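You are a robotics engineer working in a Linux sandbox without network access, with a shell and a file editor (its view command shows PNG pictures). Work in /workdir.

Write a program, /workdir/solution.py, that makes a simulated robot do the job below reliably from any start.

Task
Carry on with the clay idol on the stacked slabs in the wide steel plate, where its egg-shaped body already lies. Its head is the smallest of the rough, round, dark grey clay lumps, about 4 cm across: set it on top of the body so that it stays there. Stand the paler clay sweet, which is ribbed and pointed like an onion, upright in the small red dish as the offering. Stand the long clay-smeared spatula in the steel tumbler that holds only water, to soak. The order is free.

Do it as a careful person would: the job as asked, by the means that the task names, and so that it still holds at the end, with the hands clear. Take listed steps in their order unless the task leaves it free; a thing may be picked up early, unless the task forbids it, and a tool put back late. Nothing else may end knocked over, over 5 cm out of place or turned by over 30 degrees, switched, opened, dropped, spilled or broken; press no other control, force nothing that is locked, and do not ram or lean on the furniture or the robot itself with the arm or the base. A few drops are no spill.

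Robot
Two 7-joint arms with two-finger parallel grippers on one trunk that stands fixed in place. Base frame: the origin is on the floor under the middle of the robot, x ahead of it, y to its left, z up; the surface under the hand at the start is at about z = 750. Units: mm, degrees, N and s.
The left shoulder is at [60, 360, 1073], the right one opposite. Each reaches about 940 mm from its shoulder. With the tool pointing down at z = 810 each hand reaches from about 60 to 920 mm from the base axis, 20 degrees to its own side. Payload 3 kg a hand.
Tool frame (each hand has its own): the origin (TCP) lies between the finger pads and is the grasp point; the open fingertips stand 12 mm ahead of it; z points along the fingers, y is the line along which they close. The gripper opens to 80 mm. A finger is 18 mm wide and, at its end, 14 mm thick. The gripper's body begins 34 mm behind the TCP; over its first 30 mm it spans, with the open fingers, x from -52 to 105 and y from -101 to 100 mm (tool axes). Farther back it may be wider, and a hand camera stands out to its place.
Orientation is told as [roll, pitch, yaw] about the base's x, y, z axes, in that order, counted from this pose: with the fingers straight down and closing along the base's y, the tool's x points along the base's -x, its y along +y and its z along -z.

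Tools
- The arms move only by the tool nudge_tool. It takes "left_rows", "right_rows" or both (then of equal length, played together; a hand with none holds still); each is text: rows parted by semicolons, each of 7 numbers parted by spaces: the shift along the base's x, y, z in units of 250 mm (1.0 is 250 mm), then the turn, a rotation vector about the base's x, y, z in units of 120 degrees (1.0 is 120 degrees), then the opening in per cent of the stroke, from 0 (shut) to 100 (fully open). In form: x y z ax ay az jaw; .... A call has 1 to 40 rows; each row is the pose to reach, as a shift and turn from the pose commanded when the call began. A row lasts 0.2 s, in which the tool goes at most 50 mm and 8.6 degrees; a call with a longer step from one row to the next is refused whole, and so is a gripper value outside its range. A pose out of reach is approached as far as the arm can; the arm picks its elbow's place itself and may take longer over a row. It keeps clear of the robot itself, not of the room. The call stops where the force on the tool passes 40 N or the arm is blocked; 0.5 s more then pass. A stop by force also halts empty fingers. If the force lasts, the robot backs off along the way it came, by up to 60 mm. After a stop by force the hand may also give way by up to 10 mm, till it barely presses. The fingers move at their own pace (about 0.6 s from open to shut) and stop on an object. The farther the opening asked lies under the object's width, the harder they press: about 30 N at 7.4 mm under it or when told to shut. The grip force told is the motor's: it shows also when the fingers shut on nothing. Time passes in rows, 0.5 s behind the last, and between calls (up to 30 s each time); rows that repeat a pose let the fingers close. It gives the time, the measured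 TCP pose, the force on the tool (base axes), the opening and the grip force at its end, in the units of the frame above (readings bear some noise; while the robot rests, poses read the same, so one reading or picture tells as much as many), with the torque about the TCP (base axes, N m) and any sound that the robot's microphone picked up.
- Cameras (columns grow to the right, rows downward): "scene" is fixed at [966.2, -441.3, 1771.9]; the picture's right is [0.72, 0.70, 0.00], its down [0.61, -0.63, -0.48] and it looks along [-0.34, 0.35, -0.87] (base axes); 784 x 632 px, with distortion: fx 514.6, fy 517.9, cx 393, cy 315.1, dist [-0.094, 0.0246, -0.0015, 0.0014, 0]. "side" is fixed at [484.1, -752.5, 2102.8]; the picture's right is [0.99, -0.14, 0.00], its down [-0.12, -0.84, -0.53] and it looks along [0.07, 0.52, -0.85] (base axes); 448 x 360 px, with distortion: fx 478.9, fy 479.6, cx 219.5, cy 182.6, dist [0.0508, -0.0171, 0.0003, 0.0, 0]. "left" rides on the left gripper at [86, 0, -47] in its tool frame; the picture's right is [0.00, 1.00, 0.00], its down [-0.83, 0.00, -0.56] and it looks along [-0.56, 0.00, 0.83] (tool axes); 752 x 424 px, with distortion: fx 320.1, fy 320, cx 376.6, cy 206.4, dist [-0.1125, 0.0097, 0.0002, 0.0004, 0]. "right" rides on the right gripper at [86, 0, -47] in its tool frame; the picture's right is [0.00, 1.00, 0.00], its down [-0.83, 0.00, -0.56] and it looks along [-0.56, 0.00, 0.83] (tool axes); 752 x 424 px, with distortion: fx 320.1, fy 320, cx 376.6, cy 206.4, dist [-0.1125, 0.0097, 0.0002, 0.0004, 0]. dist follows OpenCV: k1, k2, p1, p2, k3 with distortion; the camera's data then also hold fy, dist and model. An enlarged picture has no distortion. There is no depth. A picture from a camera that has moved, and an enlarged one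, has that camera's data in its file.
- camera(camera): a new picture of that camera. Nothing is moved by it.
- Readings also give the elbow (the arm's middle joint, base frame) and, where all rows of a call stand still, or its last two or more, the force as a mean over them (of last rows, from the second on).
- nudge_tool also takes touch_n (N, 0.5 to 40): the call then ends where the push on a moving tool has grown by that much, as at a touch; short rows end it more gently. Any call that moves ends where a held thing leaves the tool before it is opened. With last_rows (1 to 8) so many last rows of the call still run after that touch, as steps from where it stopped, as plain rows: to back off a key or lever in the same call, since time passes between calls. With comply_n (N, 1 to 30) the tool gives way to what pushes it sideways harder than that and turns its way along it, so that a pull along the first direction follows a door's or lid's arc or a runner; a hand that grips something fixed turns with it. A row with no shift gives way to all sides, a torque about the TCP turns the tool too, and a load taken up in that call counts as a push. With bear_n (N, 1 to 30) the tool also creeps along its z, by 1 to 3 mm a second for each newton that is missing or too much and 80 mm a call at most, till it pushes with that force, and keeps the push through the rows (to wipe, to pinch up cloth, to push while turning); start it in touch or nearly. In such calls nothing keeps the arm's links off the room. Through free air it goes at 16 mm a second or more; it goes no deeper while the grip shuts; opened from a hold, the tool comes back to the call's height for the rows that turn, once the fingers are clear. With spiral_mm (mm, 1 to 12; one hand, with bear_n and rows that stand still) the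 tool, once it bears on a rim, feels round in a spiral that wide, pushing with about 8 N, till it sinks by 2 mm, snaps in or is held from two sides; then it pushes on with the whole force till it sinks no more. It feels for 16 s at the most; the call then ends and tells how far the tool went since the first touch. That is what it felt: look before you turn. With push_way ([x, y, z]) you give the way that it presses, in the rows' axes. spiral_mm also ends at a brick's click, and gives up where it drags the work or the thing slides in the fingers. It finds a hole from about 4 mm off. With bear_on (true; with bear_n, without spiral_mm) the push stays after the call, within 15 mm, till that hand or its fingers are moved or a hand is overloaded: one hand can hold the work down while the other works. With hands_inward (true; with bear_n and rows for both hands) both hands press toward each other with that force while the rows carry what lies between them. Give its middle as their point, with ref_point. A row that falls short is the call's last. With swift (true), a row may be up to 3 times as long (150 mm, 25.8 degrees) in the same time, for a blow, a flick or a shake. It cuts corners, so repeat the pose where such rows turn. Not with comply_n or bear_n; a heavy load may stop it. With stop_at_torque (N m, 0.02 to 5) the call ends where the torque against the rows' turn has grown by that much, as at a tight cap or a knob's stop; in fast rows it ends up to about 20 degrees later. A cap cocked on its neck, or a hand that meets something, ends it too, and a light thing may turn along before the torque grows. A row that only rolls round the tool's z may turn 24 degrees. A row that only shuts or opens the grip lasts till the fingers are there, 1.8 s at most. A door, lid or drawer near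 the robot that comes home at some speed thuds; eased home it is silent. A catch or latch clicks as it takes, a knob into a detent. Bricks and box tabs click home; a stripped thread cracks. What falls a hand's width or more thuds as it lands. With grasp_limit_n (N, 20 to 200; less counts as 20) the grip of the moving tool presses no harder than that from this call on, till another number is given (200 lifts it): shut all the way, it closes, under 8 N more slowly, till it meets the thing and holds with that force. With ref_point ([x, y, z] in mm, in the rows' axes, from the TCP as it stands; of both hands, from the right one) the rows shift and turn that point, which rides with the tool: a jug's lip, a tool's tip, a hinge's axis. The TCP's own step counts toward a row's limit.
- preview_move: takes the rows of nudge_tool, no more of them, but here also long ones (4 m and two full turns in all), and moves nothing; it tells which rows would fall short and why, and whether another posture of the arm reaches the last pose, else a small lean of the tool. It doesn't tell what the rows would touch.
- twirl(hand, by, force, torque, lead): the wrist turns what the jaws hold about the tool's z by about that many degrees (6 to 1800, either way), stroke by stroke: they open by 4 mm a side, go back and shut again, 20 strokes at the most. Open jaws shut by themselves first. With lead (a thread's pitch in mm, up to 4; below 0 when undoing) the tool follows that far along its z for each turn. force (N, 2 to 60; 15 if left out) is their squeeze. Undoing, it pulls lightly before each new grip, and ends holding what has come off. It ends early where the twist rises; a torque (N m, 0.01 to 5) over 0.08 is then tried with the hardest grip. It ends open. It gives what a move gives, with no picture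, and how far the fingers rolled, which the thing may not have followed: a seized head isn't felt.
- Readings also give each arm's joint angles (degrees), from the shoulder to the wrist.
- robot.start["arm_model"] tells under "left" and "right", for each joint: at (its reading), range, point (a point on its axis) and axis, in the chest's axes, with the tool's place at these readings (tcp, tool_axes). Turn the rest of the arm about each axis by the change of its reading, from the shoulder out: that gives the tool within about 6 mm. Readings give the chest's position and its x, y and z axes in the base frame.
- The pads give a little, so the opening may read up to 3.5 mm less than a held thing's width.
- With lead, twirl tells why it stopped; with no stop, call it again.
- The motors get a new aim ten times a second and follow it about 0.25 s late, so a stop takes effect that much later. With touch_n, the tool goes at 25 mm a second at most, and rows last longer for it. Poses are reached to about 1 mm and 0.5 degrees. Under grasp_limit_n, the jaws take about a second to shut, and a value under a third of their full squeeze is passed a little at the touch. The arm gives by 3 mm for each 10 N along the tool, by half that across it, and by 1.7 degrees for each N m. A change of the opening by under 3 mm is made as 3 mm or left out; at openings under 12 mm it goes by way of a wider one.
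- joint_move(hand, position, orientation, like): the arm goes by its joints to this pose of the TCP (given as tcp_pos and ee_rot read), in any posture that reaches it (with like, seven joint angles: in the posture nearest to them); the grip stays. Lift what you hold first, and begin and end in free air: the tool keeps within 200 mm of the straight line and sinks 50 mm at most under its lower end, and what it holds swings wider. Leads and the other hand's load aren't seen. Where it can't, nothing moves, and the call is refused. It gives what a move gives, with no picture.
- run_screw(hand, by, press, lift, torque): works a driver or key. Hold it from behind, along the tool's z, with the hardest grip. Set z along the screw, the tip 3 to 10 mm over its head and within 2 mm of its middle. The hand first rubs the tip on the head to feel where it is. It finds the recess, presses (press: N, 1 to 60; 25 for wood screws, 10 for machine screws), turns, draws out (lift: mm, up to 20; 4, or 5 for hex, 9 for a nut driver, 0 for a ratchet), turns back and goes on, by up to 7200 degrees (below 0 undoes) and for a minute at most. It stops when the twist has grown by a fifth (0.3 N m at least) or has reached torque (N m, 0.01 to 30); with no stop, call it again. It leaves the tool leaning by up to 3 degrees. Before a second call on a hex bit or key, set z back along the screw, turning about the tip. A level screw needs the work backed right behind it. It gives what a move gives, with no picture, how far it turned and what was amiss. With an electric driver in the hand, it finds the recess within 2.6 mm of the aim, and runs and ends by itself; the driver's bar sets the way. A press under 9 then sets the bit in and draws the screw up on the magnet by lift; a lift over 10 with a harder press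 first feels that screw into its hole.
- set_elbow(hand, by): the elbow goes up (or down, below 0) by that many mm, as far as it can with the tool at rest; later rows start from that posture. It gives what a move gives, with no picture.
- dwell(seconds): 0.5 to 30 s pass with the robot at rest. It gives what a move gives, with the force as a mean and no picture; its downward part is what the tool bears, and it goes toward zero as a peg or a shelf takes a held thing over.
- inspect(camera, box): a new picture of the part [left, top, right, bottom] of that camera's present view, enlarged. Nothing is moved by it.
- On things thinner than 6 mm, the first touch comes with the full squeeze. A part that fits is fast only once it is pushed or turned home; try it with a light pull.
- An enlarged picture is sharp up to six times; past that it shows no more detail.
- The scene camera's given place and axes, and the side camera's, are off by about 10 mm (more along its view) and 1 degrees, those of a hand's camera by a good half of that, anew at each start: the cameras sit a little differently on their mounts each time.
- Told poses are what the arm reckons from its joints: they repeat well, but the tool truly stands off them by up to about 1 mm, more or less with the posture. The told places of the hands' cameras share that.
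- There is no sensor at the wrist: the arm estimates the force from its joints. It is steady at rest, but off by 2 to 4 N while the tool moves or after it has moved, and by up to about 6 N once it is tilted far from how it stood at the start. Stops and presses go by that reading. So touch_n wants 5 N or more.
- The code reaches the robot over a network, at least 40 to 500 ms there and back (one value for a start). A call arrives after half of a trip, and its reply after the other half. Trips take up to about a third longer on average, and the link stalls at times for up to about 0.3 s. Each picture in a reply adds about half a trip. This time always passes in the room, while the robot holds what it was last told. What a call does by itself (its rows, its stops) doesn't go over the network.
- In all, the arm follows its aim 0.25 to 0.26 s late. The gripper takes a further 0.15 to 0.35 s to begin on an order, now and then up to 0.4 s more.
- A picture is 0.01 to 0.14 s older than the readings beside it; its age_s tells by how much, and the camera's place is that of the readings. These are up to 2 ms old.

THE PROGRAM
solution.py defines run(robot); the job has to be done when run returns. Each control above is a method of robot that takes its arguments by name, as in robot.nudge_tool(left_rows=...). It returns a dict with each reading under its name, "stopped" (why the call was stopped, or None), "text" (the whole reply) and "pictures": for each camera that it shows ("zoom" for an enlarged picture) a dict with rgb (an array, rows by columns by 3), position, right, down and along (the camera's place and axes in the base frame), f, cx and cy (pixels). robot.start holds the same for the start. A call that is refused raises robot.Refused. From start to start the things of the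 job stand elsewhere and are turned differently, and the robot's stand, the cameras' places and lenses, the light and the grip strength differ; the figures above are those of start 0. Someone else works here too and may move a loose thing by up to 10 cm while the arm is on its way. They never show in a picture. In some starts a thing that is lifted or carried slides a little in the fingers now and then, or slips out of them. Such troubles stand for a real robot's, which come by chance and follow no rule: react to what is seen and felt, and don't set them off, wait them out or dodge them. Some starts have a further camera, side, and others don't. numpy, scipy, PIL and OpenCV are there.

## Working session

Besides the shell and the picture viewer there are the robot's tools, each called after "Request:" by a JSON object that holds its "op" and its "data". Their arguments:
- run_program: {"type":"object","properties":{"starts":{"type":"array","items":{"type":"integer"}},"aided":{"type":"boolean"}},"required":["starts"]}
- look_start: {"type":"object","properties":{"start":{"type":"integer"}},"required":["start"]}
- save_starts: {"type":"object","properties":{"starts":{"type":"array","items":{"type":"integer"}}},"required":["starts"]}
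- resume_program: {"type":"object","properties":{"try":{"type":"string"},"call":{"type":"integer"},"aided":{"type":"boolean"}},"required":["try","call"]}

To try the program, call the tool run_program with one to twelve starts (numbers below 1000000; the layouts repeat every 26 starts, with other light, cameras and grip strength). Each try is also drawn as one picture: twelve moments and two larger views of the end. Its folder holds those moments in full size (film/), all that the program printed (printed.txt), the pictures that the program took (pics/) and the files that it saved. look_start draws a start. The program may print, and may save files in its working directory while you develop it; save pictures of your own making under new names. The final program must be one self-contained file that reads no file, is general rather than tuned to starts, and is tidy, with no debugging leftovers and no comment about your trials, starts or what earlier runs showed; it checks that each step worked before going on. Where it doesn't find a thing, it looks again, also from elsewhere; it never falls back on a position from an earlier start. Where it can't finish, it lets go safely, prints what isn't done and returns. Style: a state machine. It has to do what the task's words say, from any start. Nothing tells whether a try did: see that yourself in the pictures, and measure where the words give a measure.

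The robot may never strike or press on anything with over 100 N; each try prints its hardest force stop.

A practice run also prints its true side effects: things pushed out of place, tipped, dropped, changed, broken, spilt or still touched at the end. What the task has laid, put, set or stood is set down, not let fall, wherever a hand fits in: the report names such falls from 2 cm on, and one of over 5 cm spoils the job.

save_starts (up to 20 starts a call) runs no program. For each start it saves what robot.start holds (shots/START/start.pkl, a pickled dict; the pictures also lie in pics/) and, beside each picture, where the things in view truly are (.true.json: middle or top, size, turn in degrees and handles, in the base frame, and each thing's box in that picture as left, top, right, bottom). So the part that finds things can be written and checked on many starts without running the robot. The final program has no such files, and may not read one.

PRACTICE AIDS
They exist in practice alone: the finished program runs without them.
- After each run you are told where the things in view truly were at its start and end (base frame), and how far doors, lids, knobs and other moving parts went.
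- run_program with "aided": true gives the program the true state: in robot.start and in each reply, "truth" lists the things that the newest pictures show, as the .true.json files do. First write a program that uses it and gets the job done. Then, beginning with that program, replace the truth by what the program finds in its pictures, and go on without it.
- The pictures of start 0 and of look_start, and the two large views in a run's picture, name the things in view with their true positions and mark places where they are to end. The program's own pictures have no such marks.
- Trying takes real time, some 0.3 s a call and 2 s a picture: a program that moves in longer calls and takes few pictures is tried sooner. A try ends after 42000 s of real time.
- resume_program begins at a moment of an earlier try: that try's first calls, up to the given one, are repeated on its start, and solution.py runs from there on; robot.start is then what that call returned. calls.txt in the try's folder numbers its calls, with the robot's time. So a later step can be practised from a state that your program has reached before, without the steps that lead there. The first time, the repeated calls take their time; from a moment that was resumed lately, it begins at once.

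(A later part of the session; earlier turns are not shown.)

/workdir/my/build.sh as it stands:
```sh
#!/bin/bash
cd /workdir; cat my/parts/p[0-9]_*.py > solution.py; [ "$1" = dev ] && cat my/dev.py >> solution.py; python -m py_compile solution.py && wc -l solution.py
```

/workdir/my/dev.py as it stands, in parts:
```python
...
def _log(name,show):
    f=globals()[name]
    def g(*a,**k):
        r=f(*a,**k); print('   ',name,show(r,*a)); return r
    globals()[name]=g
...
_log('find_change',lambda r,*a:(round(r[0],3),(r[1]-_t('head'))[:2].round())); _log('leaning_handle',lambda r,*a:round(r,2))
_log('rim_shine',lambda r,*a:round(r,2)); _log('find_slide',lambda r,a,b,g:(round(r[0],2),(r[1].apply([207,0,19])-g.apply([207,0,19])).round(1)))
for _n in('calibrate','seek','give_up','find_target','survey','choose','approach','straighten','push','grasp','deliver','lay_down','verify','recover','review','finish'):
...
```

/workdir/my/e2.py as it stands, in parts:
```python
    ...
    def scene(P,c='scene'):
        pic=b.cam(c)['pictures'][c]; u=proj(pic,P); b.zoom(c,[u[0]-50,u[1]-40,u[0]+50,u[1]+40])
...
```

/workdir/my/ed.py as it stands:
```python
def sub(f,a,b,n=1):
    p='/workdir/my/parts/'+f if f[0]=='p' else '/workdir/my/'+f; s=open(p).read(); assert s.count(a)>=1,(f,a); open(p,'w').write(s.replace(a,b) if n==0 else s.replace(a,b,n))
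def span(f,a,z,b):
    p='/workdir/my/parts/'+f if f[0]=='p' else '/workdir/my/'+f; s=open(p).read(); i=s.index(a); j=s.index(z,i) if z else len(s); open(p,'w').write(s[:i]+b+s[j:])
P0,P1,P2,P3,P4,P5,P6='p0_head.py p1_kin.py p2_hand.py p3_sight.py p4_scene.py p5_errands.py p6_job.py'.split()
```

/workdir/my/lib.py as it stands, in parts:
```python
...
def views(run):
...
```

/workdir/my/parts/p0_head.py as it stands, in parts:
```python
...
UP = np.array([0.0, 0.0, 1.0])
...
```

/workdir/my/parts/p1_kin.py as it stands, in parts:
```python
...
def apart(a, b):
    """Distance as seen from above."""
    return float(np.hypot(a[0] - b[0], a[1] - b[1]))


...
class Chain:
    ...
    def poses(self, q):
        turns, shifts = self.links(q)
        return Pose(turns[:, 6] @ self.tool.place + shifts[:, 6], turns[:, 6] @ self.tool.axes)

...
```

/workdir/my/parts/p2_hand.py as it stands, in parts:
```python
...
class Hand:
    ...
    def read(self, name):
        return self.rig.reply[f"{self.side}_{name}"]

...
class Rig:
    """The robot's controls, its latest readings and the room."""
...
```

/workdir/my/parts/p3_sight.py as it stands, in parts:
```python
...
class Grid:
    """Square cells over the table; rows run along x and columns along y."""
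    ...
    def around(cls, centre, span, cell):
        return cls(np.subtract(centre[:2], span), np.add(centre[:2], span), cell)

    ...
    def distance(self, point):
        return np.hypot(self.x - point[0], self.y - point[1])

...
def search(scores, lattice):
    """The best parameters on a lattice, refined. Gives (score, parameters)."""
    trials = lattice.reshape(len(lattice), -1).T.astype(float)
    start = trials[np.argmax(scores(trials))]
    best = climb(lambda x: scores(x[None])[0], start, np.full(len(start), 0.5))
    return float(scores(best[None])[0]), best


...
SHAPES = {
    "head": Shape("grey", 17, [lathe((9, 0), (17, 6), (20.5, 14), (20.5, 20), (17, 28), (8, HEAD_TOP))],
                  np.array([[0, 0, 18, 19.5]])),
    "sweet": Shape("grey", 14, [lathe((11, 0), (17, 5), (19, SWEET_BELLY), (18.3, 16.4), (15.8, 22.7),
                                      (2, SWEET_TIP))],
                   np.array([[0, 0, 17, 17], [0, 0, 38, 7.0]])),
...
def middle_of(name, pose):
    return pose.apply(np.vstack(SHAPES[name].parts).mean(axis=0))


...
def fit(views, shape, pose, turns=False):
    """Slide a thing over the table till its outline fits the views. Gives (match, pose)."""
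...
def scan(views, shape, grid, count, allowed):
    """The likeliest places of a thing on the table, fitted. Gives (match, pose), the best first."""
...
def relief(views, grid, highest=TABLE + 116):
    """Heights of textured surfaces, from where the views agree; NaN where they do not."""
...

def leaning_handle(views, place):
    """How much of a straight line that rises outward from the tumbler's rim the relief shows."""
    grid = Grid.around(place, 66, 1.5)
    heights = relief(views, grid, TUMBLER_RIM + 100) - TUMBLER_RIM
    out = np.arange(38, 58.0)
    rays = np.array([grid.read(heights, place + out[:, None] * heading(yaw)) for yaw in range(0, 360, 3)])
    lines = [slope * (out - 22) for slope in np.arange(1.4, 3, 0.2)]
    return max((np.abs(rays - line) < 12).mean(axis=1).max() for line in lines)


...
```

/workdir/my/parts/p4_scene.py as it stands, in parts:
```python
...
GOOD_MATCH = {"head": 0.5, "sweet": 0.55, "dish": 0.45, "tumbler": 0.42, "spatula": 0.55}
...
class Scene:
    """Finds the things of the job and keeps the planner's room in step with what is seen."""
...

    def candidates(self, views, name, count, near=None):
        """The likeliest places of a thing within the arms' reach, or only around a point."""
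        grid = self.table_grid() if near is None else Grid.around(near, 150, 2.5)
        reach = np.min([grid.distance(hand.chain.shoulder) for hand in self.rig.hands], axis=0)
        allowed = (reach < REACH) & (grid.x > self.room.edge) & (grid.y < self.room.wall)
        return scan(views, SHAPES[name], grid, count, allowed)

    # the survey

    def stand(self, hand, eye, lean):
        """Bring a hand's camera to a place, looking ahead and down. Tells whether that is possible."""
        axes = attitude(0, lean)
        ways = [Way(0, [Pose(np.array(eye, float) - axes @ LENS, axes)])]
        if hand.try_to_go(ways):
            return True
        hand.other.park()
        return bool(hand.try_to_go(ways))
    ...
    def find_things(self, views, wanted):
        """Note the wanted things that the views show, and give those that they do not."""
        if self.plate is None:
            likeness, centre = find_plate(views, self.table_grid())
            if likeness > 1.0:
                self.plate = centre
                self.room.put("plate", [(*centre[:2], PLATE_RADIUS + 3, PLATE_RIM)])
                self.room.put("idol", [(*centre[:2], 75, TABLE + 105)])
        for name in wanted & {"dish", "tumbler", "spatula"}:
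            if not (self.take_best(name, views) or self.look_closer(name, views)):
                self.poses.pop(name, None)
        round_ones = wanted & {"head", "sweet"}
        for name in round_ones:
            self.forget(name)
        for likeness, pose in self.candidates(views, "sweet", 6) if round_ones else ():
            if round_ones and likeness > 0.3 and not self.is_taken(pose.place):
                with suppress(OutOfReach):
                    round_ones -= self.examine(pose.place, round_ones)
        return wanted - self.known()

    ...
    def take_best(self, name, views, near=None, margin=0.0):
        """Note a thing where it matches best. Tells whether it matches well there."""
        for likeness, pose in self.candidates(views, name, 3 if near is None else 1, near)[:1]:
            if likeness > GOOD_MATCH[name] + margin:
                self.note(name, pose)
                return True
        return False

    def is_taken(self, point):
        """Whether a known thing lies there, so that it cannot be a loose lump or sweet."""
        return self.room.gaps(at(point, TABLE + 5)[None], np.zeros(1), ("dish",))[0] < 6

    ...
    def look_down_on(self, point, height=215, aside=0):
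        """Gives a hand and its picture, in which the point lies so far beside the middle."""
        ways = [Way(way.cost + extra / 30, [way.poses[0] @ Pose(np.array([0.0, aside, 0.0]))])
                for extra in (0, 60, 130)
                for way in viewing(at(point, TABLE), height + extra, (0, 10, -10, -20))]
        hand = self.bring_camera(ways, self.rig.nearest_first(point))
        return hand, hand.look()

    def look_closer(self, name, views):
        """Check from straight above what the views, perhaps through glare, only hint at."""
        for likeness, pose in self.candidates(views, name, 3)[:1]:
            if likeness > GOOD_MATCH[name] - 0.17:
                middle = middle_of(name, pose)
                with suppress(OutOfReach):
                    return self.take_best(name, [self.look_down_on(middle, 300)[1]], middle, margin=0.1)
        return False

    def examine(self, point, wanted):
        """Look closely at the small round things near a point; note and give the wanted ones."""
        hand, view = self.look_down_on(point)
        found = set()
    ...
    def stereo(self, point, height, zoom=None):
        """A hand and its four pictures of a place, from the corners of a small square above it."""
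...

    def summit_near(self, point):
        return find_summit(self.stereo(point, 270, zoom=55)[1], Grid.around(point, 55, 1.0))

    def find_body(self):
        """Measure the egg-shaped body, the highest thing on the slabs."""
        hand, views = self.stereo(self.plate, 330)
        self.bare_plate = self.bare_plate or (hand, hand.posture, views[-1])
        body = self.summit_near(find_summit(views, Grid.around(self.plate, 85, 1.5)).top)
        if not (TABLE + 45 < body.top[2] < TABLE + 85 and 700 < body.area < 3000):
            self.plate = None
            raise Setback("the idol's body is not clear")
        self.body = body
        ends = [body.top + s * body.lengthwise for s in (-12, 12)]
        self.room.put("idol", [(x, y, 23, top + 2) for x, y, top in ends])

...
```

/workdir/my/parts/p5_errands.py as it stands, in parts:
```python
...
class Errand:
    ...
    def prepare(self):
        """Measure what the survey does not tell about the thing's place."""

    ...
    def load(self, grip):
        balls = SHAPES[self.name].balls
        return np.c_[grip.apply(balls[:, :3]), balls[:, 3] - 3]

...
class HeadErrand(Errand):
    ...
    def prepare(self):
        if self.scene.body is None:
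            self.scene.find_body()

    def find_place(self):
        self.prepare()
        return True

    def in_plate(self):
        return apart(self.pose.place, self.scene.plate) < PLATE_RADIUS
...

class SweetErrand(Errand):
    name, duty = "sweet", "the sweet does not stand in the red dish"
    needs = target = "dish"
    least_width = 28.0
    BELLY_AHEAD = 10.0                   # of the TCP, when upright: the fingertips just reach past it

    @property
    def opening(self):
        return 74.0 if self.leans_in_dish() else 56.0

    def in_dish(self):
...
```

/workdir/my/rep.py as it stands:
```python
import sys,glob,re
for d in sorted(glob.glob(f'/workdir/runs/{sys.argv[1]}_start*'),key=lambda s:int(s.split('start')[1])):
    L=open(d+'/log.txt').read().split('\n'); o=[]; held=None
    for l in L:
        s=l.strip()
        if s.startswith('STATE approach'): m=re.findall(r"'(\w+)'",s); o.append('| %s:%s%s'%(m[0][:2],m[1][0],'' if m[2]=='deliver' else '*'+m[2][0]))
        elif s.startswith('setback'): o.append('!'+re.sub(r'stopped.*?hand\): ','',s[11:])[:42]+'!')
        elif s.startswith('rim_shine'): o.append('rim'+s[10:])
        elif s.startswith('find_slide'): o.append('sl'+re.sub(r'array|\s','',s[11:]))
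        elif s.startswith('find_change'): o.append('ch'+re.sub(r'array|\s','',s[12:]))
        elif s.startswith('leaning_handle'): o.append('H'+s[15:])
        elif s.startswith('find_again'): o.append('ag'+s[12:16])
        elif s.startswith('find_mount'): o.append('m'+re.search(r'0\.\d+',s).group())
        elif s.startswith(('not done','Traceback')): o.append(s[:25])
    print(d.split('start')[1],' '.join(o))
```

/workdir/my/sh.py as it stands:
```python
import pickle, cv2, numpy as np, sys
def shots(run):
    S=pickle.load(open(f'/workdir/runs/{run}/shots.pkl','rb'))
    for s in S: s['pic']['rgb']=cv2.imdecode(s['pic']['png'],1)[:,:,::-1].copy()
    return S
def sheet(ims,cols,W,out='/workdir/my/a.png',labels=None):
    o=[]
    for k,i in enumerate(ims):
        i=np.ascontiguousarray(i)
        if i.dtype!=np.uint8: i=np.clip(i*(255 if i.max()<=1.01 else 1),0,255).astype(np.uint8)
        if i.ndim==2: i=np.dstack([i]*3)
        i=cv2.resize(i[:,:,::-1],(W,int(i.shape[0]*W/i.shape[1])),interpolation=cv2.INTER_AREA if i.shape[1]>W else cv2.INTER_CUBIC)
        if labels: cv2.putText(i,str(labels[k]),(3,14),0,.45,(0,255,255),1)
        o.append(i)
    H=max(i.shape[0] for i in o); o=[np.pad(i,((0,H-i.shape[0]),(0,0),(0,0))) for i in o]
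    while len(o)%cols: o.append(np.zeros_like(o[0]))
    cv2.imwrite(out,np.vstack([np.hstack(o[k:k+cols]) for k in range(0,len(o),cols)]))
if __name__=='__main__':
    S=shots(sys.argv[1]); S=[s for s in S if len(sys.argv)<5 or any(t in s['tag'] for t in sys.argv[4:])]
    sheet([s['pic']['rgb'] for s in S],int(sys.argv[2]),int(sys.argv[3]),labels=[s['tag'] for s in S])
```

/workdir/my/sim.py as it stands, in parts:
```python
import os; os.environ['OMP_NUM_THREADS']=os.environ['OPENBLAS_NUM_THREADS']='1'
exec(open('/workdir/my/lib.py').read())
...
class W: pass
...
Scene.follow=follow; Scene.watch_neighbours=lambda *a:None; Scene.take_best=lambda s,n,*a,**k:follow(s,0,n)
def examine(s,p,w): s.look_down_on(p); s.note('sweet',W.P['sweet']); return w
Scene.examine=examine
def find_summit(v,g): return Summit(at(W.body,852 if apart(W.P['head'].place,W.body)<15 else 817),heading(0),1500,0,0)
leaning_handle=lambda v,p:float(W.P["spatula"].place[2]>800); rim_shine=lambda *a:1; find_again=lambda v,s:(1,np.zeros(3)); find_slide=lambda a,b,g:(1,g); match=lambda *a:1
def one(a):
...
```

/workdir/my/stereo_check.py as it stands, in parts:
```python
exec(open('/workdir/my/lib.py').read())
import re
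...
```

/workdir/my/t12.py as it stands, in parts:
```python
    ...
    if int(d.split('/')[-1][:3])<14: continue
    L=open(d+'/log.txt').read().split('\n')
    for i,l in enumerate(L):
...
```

View /workdir/my/a.png

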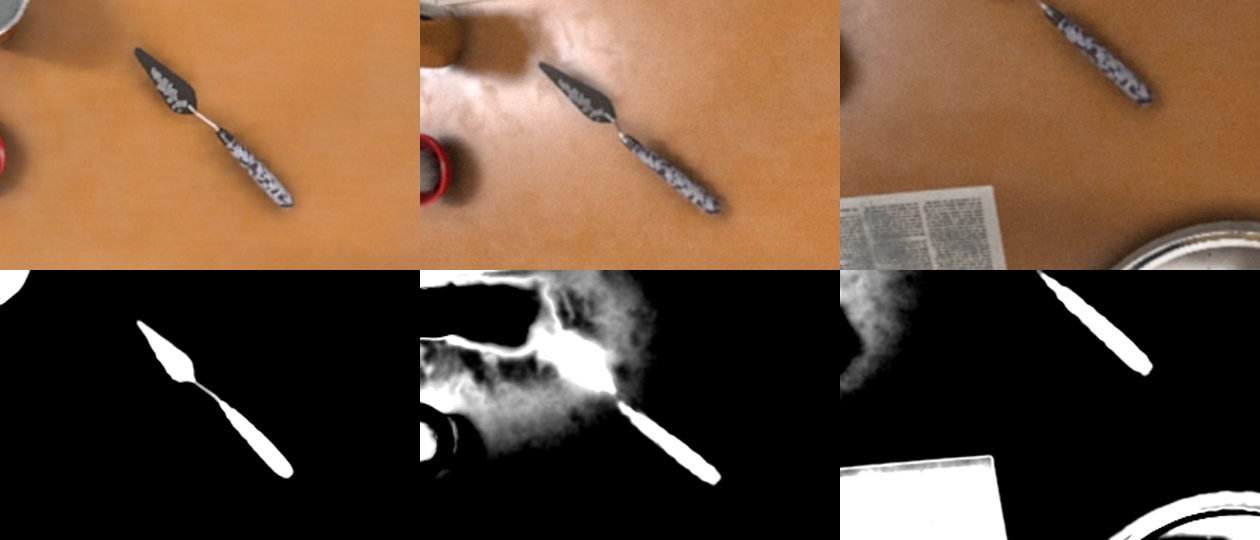

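```bash
cd /workdir; cat > my/t13.py <<'EOF'
import os; os.environ['OMP_NUM_THREADS']=os.environ['OPENBLAS_NUM_THREADS']='1'
exec(open('/workdir/my/lib.py').read())
import re
from multiprocessing import Pool
def one(d):
    run=os.path.basename(d); V=views(run); log=open(d+'/log.txt').read()
    edge,wall=map(float,re.findall(r'find_bounds \(np.float64\((.*?)\), np.float64\((.*?)\)',log)[-1])
    S=[v for v in V if v.tag.split('<')[0]=='survey'][:5]
    if run.endswith('119'): S=[v for v in V if v.tag.split('<')[0]=='survey'][10:15]
    g=Grid((edge-30,-900),(1050,wall+15),2.5); reach=np.minimum(g.distance([60,360]),g.distance([60,-360])); al=(reach<700)&(g.x>edge)&(g.y<wall-10)
    o=[]
    for n in('spatula','tumbler','dish'):
        C=scan(S,SHAPES[n],g,4,al); out=[]; seen=[]
        for m,p in C:
            if any(apart(middle_of(n,p),q)<60 for q in seen): continue
            seen.append(middle_of(n,p))
            s=sorted([fit([v],SHAPES[n],p)[0] for v in S])[::-1]
            out.append('%.2f/%.2f'%(m,s[0]))
        o.append(n[:2]+' '+' '.join(out[:3]).ljust(30))
    return run[:3]+run[9:].rjust(4)+' '+'|'.join(o)
with Pool(2) as p:
    for r in p.imap(one,sorted(glob.glob('/workdir/runs/02[01]_start*')+glob.glob('/workdir/runs/017_start*'))): print(r.replace('0.','.'),flush=True)
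EOF
time python my/t13.py
```

```text
017  43 sp .78/.86 .47/.51 .32/.32 |tu .55/.85 .34/.51 .29/.29 |di .63/.82                     
017  44 sp .79/.88 .50/.55 .37/.41 |tu .67/.79 .32/.32 .30/.30 |di .81/.91 .20/.25           
017  45 sp .73/.86 .51/.54 .31/.32 |tu .40/.82 .31/.31 .30/.30 |di .60/.97                     
017  46 sp .64/.82 .32/.47 .28/.44 |tu .58/.77 .30/.30 .29/.29 |di .62/.94 .15/.21           
017  48 sp .80/.87 .53/.62 .29/.36 |tu .52/.76 .37/.37 .21/.21 |di .74/.75                     
017  49 sp .74/.84 .45/.53 .13/.22 |tu .48/.66 .36/.36 .29/.29 |di .79/.94                     
017  50 sp .80/.85 .48/.51 .27/.33 |tu .60/.82 .28/.29 .19/.19 |di .74/.89 .15/.26           
017  51 sp .83/.88 .48/.53 .31/.65 |tu .56/.77 .38/.38 .19/.19 |di .71/.88                     
020 104 sp .78/.85 .45/.55 .35/.44 |tu .69/.75 .30/.30 .23/.28 |di .64/.97 .15/.26           
020 105 sp .71/.71 .58/.62 .44/.44 |tu .67/.75 .42/.42 .35/.50 |di .72/.85                     
020 106 sp .85/.87 .52/.53 .33/.45 |tu .64/.80 .32/.32 .22/.22 |di .78/.94 .16/.23           
020 107 sp .88/.90 .50/.54 .14/.23 |tu .63/.78 .36/.46 .26/.26 |di .71/.92                     
020 108 sp .77/.87 .50/.63 .28/.36 |tu .58/.70 .25/.29 .24/.24 |di .82/.87 .13/.17           
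020 109 sp .80/.86 .51/.56 .34/.46 |tu .61/.78 .22/.26 .21/.46 |di .68/.82 .14/.27           
020 110 sp .81/.88 .35/.44 .33/.40 |tu .42/.56 .20/.48 .18/.35 |di .72/.87 .15/.22           
020 111 sp .84/.86 .55/.64 .26/.32 |tu .30/.56 .29/.29 .27/.28 |di .71/.92 .14/.24           
020 112 sp .71/.85 .44/.53 .39/.39 |tu .66/.77 .24/.24 .22/.22 |di .80/.94                     
020 113 sp .81/.86 .58/.65 .31/.32 |tu .69/.82 .22/.22 .22/.22 |di .80/.90 .09/.20           
020 114 sp .82/.84 .45/.51 .35/.37 |tu .65/.87 .37/.55 .30/.30 |di .80/.96                     
020 115 sp .82/.89 .47/.53 .31/.35 |tu .60/.73 .33/.33 .21/.26 |di .80/.84 .12/.20           
021 116 sp .78/.82 .50/.55 .32/.34 |tu .51/.75 .31/.31 .22/.32 |di .72/.86 .18/.24           
021 117 sp .64/.87 .44/.58 .25/.38 |tu .59/.67 .31/.31 .22/.26 |di .71/.88                     
021 118 sp .69/.85 .39/.50 .25/.34 |tu .67/.83 .32/.32 .22/.28 |di .56/.89                     
021 119 sp .32/.84 .26/.55 .23/.31 |tu .36/.51 .33/.40 .26/.26 |di .66/.84                     
021 120 sp .86/.87 .54/.55 .33/.33 |tu .50/.66 .37/.37 .22/.22 |di .80/.95 .12/.23           
021 121 sp .78/.83 .49/.52 .19/.36 |tu .57/.86 .26/.26 .25/.38 |di .64/.95                     
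021 122 sp .51/.84 .36/.53 .26/.42 |tu .62/.82 .30/.30 .22/.34 |di .65/.95 .13/.32           
021 123 sp .83/.87 .51/.55 .37/.54 |tu .54/.76 .32/.32 .22/.26 |di .76/.94 .12/.20           
021 124 sp .63/.79 .31/.43 .25/.46 |tu .59/.79 .32/.32 .13/.13 |di .77/.86 .14/.21           
021 125 sp .66/.83 .36/.52 .15/.21 |tu .68/.89 .31/.31 .21/.26 |di .58/.90 .18/.26           
021 126 sp .74/.87 .48/.56 .27/.35 |tu .51/.67 .40/.40 .40/.40 |di .86/.95 .12/.18           
021 127 sp .66/.79 .41/.48 .15/.30 |tu .59/.73 .35/.35 .29/.29 |di .76/.93 .14/.20           
real	2m10.167s
user	3m35.508s
sys	0m7.626s
```

```bash
cd /workdir; python - <<'EOF'
s=open('my/t13.py').read()
a=s.index("    for n in('spatula'"); b=s.index("    return run[:3]")
s=s[:a]+'''    N={n:np.array(re.search(r'NOTE %s \\[(.*?)\\]'%n,log).group(1).split(),float) for n in('head','sweet','spatula','tumbler')}
    S=[v for v in V if v.tag.split('<')[0]=='survey'][:5]
    for m,p in scan(S,SHAPES['sweet'],g,8,al):
        lab=[n[:2] for n in N if apart(N[n],p.place)<(215 if n=='spatula' else 25)]
        s=max(fit([v],SHAPES['sweet'],p)[0] for v in S)
        if s>.38 or lab[:1] in(['he'],['sw']): o.append('%s %.2f/%.2f'%(lab[0] if lab else '??',m,s))
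'''+s[b:]
s=s.replace("+glob.glob('/workdir/runs/017_start*')","")
open('my/t14.py','w').write(s)
EOF
python my/t14.py; grep -n "STATE\|find_summit\|setback\|find_again\|find_change\|NOTE head" runs/021_start127/log.txt | sed -n '/approach (.head/,/approach (.spat/p' | cut -c1-150
```

```text
020 104 sw .83/.93|he .48/.55|?? .29/.42
020 105 sw .85/.92|he .47/.57|?? .29/.48
020 106 sw .73/.92|he .49/.56|sp .36/.47|?? .21/.43
020 107 sw .68/.89|he .46/.61
020 108 sw .80/.90|he .45/.61|?? .39/.39|sp .37/.43|?? .37/.47|?? .33/.44|?? .27/.38
020 109 sw .73/.89|he .44/.56|?? .31/.43|?? .29/.45|sp .22/.40
020 110 he .49/.64|sw .48/.69|?? .28/.39
020 111 sw .71/.92|he .46/.65|sp .38/.43|?? .28/.43
020 112 sw .69/.91|he .40/.61|?? .39/.49|?? .39/.48|sp .30/.40
020 113 sw .89/.92|he .56/.67|sp .38/.46|?? .30/.38
020 114 sw .81/.90|he .55/.65|?? .33/.46|?? .19/.41|?? .19/.39
020 115 sw .72/.92|he .48/.61|?? .33/.42|sp .32/.49|?? .27/.44|?? .25/.41
021 116 sw .48/.80|he .46/.63|sp .32/.43|?? .29/.40|?? .28/.38|sp .26/.42
021 117 sw .72/.94|he .42/.63|sp .35/.41|?? .26/.43|?? .26/.43|?? .26/.43
021 118 sw .74/.91|he .51/.61|sp .31/.38|sp .24/.43|?? .21/.40
021 119 sw .64/.87|he .43/.61
021 120 sw .84/.91|he .52/.65|?? .38/.42
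021 121 sw .79/.93|he .54/.67|sp .29/.41
021 122 sw .71/.92|he .34/.60|?? .25/.43|?? .23/.38
021 123 sw .83/.90|he .49/.62|?? .27/.50|?? .25/.38
021 124 sw .70/.82|he .38/.62|?? .33/.46|?? .27/.41
021 125 sw .67/.92|he .49/.64|?? .23/.40|?? .21/.39
021 126 sw .62/.80|he .43/.60|sp .41/.54|?? .41/.46|?? .29/.45
021 127 sw .79/.92|he .58/.65
118:STATE approach ('head', 'left', 'deliver') cpu 22
124:   NOTE head [445. -20. 750.] err 
129:   NOTE head [444. -20. 750.] err 
131:STATE grasp ('head', 'left', 'deliver') cpu 22
141:STATE deliver ('head', 'left', 'deliver') cpu 22
147:    find_again (0.79, array([-0.1,  0.7,  0. ]), 'err', array([730.5,  57. ]))
154:   NOTE head [730.  57. 817.] err 
156:STATE verify ('head', 'left', 'deliver') cpu 24
171:    find_summit (array([726.3,  19.8, 797.5]), np.float64(2666.0), 165)
172:setback in verify: the head is not on the idol's body
173:STATE recover  cpu 27
174:STATE calibrate  cpu 27
175:STATE survey  cpu 27
210:STATE seek  cpu 34
226:    find_summit (array([730.3,  61. , 851.5]), np.float64(692.0), -153)
227:STATE choose  cpu 37
228:STATE approach ('spatula', 'right', 'deliver') cpu 38
```

```bash
cd /workdir; cat > /tmp/v.py <<'EOF'
exec(open('/workdir/my/lib.py').read())
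V=views('021_start127')
Z=[v for v in V if v.zoom and 'stereo' in v.tag]
print([round(v.t) for v in Z])
ims=[]
for k in (4,8):
    A=Z[k:k+4]; g=Grid.around([730,56],55,1.0)
    h=relief(A,g); ims+=[A[0].rgb[:,130:620],A[2].rgb[:,130:620],cv2.applyColorMap(np.nan_to_num((h-750)*2.2).astype(np.uint8),cv2.COLORMAP_TURBO)[:,:,::-1]]
    print([v.eye.round(1) for v in A])
sheet(ims,3,380)
EOF
python /tmp/v.py; grep -h "find_summit" runs/02[01]_start*/log.txt | awk '{print}' | grep " 8[45][0-9]\." | sed 's/.*float64(\([0-9]*\).*/\1/' | sort -n | tr '\n' ' '
```

```text
[96, 98, 100, 102, 152, 154, 156, 158, 210, 212, 214, 216, 300, 302, 304, 306]
[array([ 755.3,   78.4, 1007.5]), array([ 698.8,   78.5, 1007.9]), array([ 699.2,   23.1, 1007.2]), array([ 755.3,   22.5, 1007.3])]
[array([ 758.9,   91.6, 1007.3]), array([ 702.3,   90.8, 1007.6]), array([ 702.9,   35.2, 1006.9]), array([ 758.7,   35.1, 1006.9])]
238 308 460 572 581 584 586 606 626 651 658 660 664 670 671 671 674 677 679 679 692 694 694 700 700 705 706 706 707 710 712 717 719 720 723 729 732 736 741 751 753 766 774 774 795 813 846 
```

View /workdir/my/a.png

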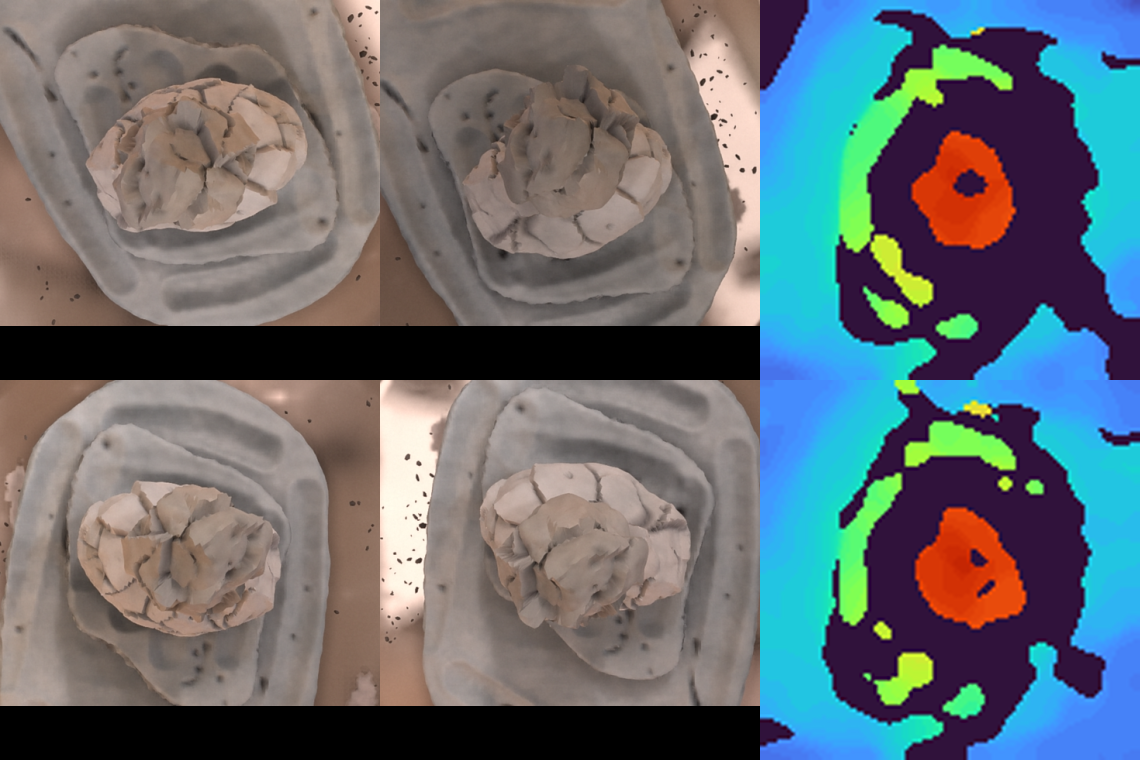

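```bash
cd /workdir; cat > /tmp/e.py <<'EOF'
import sys; sys.path.insert(0,'/workdir/my')
from ed import *
span(P5,'''        self.prepare()
        body = self.scene.body
        summit =''','\n\nclass SweetErrand','''        self.prepare()
        top = self.scene.body.top
        return raised_area(self.scene.stereo(top, 270, zoom=55)[1], top + 20 * UP) > 200
''')
sub(P3,'def leaning_handle(views, place):','''def raised_area(views, point):
    """How many square millimetres close around a point the relief shows to be higher than it."""
    grid = Grid.around(point, 36, 1.0)
    return int(((relief(views, grid) > point[2]) & (grid.distance(point) < 28)).sum())


def leaning_handle(views, place):''')
sub(P4,'''    def summit_near(self, point):
        return find_summit(self.stereo(point, 270, zoom=55)[1], Grid.around(point, 55, 1.0))

''','')
sub(P4,'''        body = self.summit_near(find_summit(views, Grid.around(self.plate, 85, 1.5)).top)
''','''        top = find_summit(views, Grid.around(self.plate, 85, 1.5)).top
        body = find_summit(self.stereo(top, 270, zoom=55)[1], Grid.around(top, 55, 1.0))
''')
sub(P4,"(grid.y < self.room.wall)","(grid.y < self.room.wall - 10)")
sub(P4,'''    # the survey
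''','''    def hints(self, views, name, count, least):
        """Separate places where at least one view shows the thing so well, the best first.

        Glare, or the cameras' small errors, can spoil a match over all the views together.
        """
        fits = [max((fit([view], SHAPES[name], pose) for view in views), key=lambda entry: entry[0])
                for _, pose in self.candidates(views, name, count)]
        places = []
        for likeness, pose in sorted(fits, key=lambda entry: -entry[0]):
            middle = middle_of(name, pose)
            if likeness > least and all(apart(middle, place) > 30 for place in places):
                places.append(middle)
        return places

    # the survey
''')
sub(P4,'''        for likeness, pose in self.candidates(views, "sweet", 6) if round_ones else ():
            if round_ones and likeness > 0.3 and not self.is_taken(pose.place):
                with suppress(OutOfReach):
                    round_ones -= self.examine(pose.place, round_ones)
''','''        for place in self.hints(views, "sweet", 8, 0.42) if round_ones else ():
            if round_ones and not self.is_taken(place):
                with suppress(OutOfReach):
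                    round_ones -= self.examine(place, round_ones)
''')
span(P4,'    def look_closer(self, name, views):','    def examine(','''    def look_closer(self, name, views):
        """Look from straight above where the views hint at a thing, and where it last was."""
        places = self.hints(views, name, 5, GOOD_MATCH[name] - 0.05)[:3]
        if name in self.poses:
            places.insert(1, middle_of(name, self.poses[name]))
        for place in places:
            with suppress(OutOfReach):
                if self.take_best(name, [self.look_down_on(place, 300)[1]], place, margin=0.1):
                    return True
        return False

''')
sub('dev.py',"_log('rim_shine'","_log('raised_area',lambda r,*a:r); _log('rim_shine'")
sub('rep.py',"        elif s.startswith('find_again')","        elif s.startswith('raised_area'): o.append('A'+s[12:])\n        elif s.startswith('find_again')")
sub('sim.py','leaning_handle=lambda','raised_area=lambda v,p:700*(apart(W.P["head"].place,W.body)<15); leaning_handle=lambda')
EOF
python /tmp/e.py && my/build.sh dev; cat > /tmp/v.py <<'EOF'
import os; os.environ['OMP_NUM_THREADS']=os.environ['OPENBLAS_NUM_THREADS']='1'
exec(open('/workdir/my/lib.py').read())
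import re
from multiprocessing import Pool
def one(d):
    run=os.path.basename(d); V=views(run)
    Z=[v for v in V if v.zoom and 'stereo' in v.tag]
    top=find_summit(Z[:4],Grid.around(Z[0].eye*0+np.array(re.search(r'NOTE head \[(.*?)8\d\d\.\]',open(d+'/log.txt').read()).group(1).split()+[0],float),55,1.0)).top
    return [raised_area(Z[k:k+4],top+20*UP) for k in range(0,len(Z),4)]
with Pool(2) as p: print(p.map(one,sorted(glob.glob('/workdir/runs/02[01]_start*'))))
EOF
python /tmp/v.py
```

```text
2180 solution.py
[[0, 819, 787], [0, 730, 801], [0, 728, 739], [0, 736, 792], [0, 787, 790], [0, 714, 766], [0, 762, 719], [0, 647, 665], [0, 657, 697], [0, 538, 494], [0, 708, 777], [0, 739, 729], [0, 737, 754], [0, 882, 872], [0, 831, 816], [0, 617], [0, 776, 823], [0, 777, 929], [0, 778, 832], [0, 709, 684], [0, 791, 803], [0, 794, 796], [0, 783, 789], [0, 640, 719, 754]]
```

```bash
cd /workdir
cat > /tmp/v.py <<'EOF'
exec(open('/workdir/my/lib.py').read())
class R: start=pickle.load(open('/workdir/shots/15/start.pkl','rb'))
rig=Rig(R); rig.room.edge,rig.room.wall=261,646; sc=Scene(rig)
S=[v for v in views('021_start119') if v.tag.split('<')[0]=='survey']
for A in (S[:5],S[10:15],S[10:20]):
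    t=time.process_time()
    for n,c,l in(('spatula',5,.5),('tumbler',5,.37),('dish',5,.4),('sweet',8,.42)): print(n,[p[:2].round().tolist() for p in sc.hints(A,n,c,l)],end=' ')
    print('cpu',round(time.process_time()-t,1))
EOF
python /tmp/v.py;  python my/sim.py "[15,2]" "[0]" v
```

```text
spatula [[407.0, 549.0], [394.0, 489.0]] tumbler [[619.0, 353.0], [289.0, -227.0], [553.0, -702.0]] dish [[419.0, -253.0]] sweet [[302.0, 264.0], [439.0, 43.0]] cpu 6.4
spatula [[413.0, 11.0], [373.0, -56.0]] tumbler [[290.0, -226.0], [558.0, -710.0]] dish [[418.0, -253.0]] sweet [[420.0, -261.0], [715.0, 422.0]] cpu 7.8
spatula [[413.0, 11.0], [373.0, -56.0]] tumbler [[291.0, -231.0]] dish [[420.0, -252.0]] sweet [[420.0, -261.0], [366.0, -47.0], [654.0, 444.0]] cpu 15.0
15/0 sw:r0 he:l0 sp:l*r10 sp:r35 136 26 [899, 913, 1063] [1, 1, 7] [] 
2/0 sw:r0 he:r0 sp:l*r18 sp:r35 146 28 [895, 936, 1023] [1, 2, 7] [] 
n 2 with setbacks 0 not done 0 relays 2 cpu 27.0 28
```

```bash
cd /workdir; cat > /tmp/e.py <<'EOF'
import sys; sys.path.insert(0,'/workdir/my')
from ed import *
sub(P4,'''            if not (self.take_best(name, views) or self.look_closer(name, views)):
''','''            if not (self.take_best(name, views, margin=0.08) or self.look_closer(name, views)
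                    or self.take_best(name, views)):
''')
EOF
python /tmp/e.py && my/build.sh dev; for f in runs/01[6-9]*/log.txt runs/02*/log.txt; do grep -A1 "look_down_on" $f | grep "scan (\['tumbler" | sed 's/.*\], \[(*//; s/,.*//' ; done | sort -n | tr '\n' ' '
```

```text
2181 solution.py
0.18 0.2 0.39 0.48 0.49 0.51 0.52 0.57 0.57 0.57 0.57 0.57 0.57 0.57 0.57 0.58 0.58 0.58 0.59 0.61 0.61 0.61 0.62 0.62 0.62 0.63 0.63 0.63 0.64 0.66 0.66 0.67 0.67 0.67 0.68 0.68 0.69 0.69 0.69 0.69 0.69 0.69 0.7 0.7 0.71 0.71 0.72 0.72 0.72 0.73 0.73 0.73 0.73 0.73 0.73 0.74 0.74 0.75 0.76 0.77 0.78 0.79 0.79 0.82 0.82 0.87 0.88 0.88 
```

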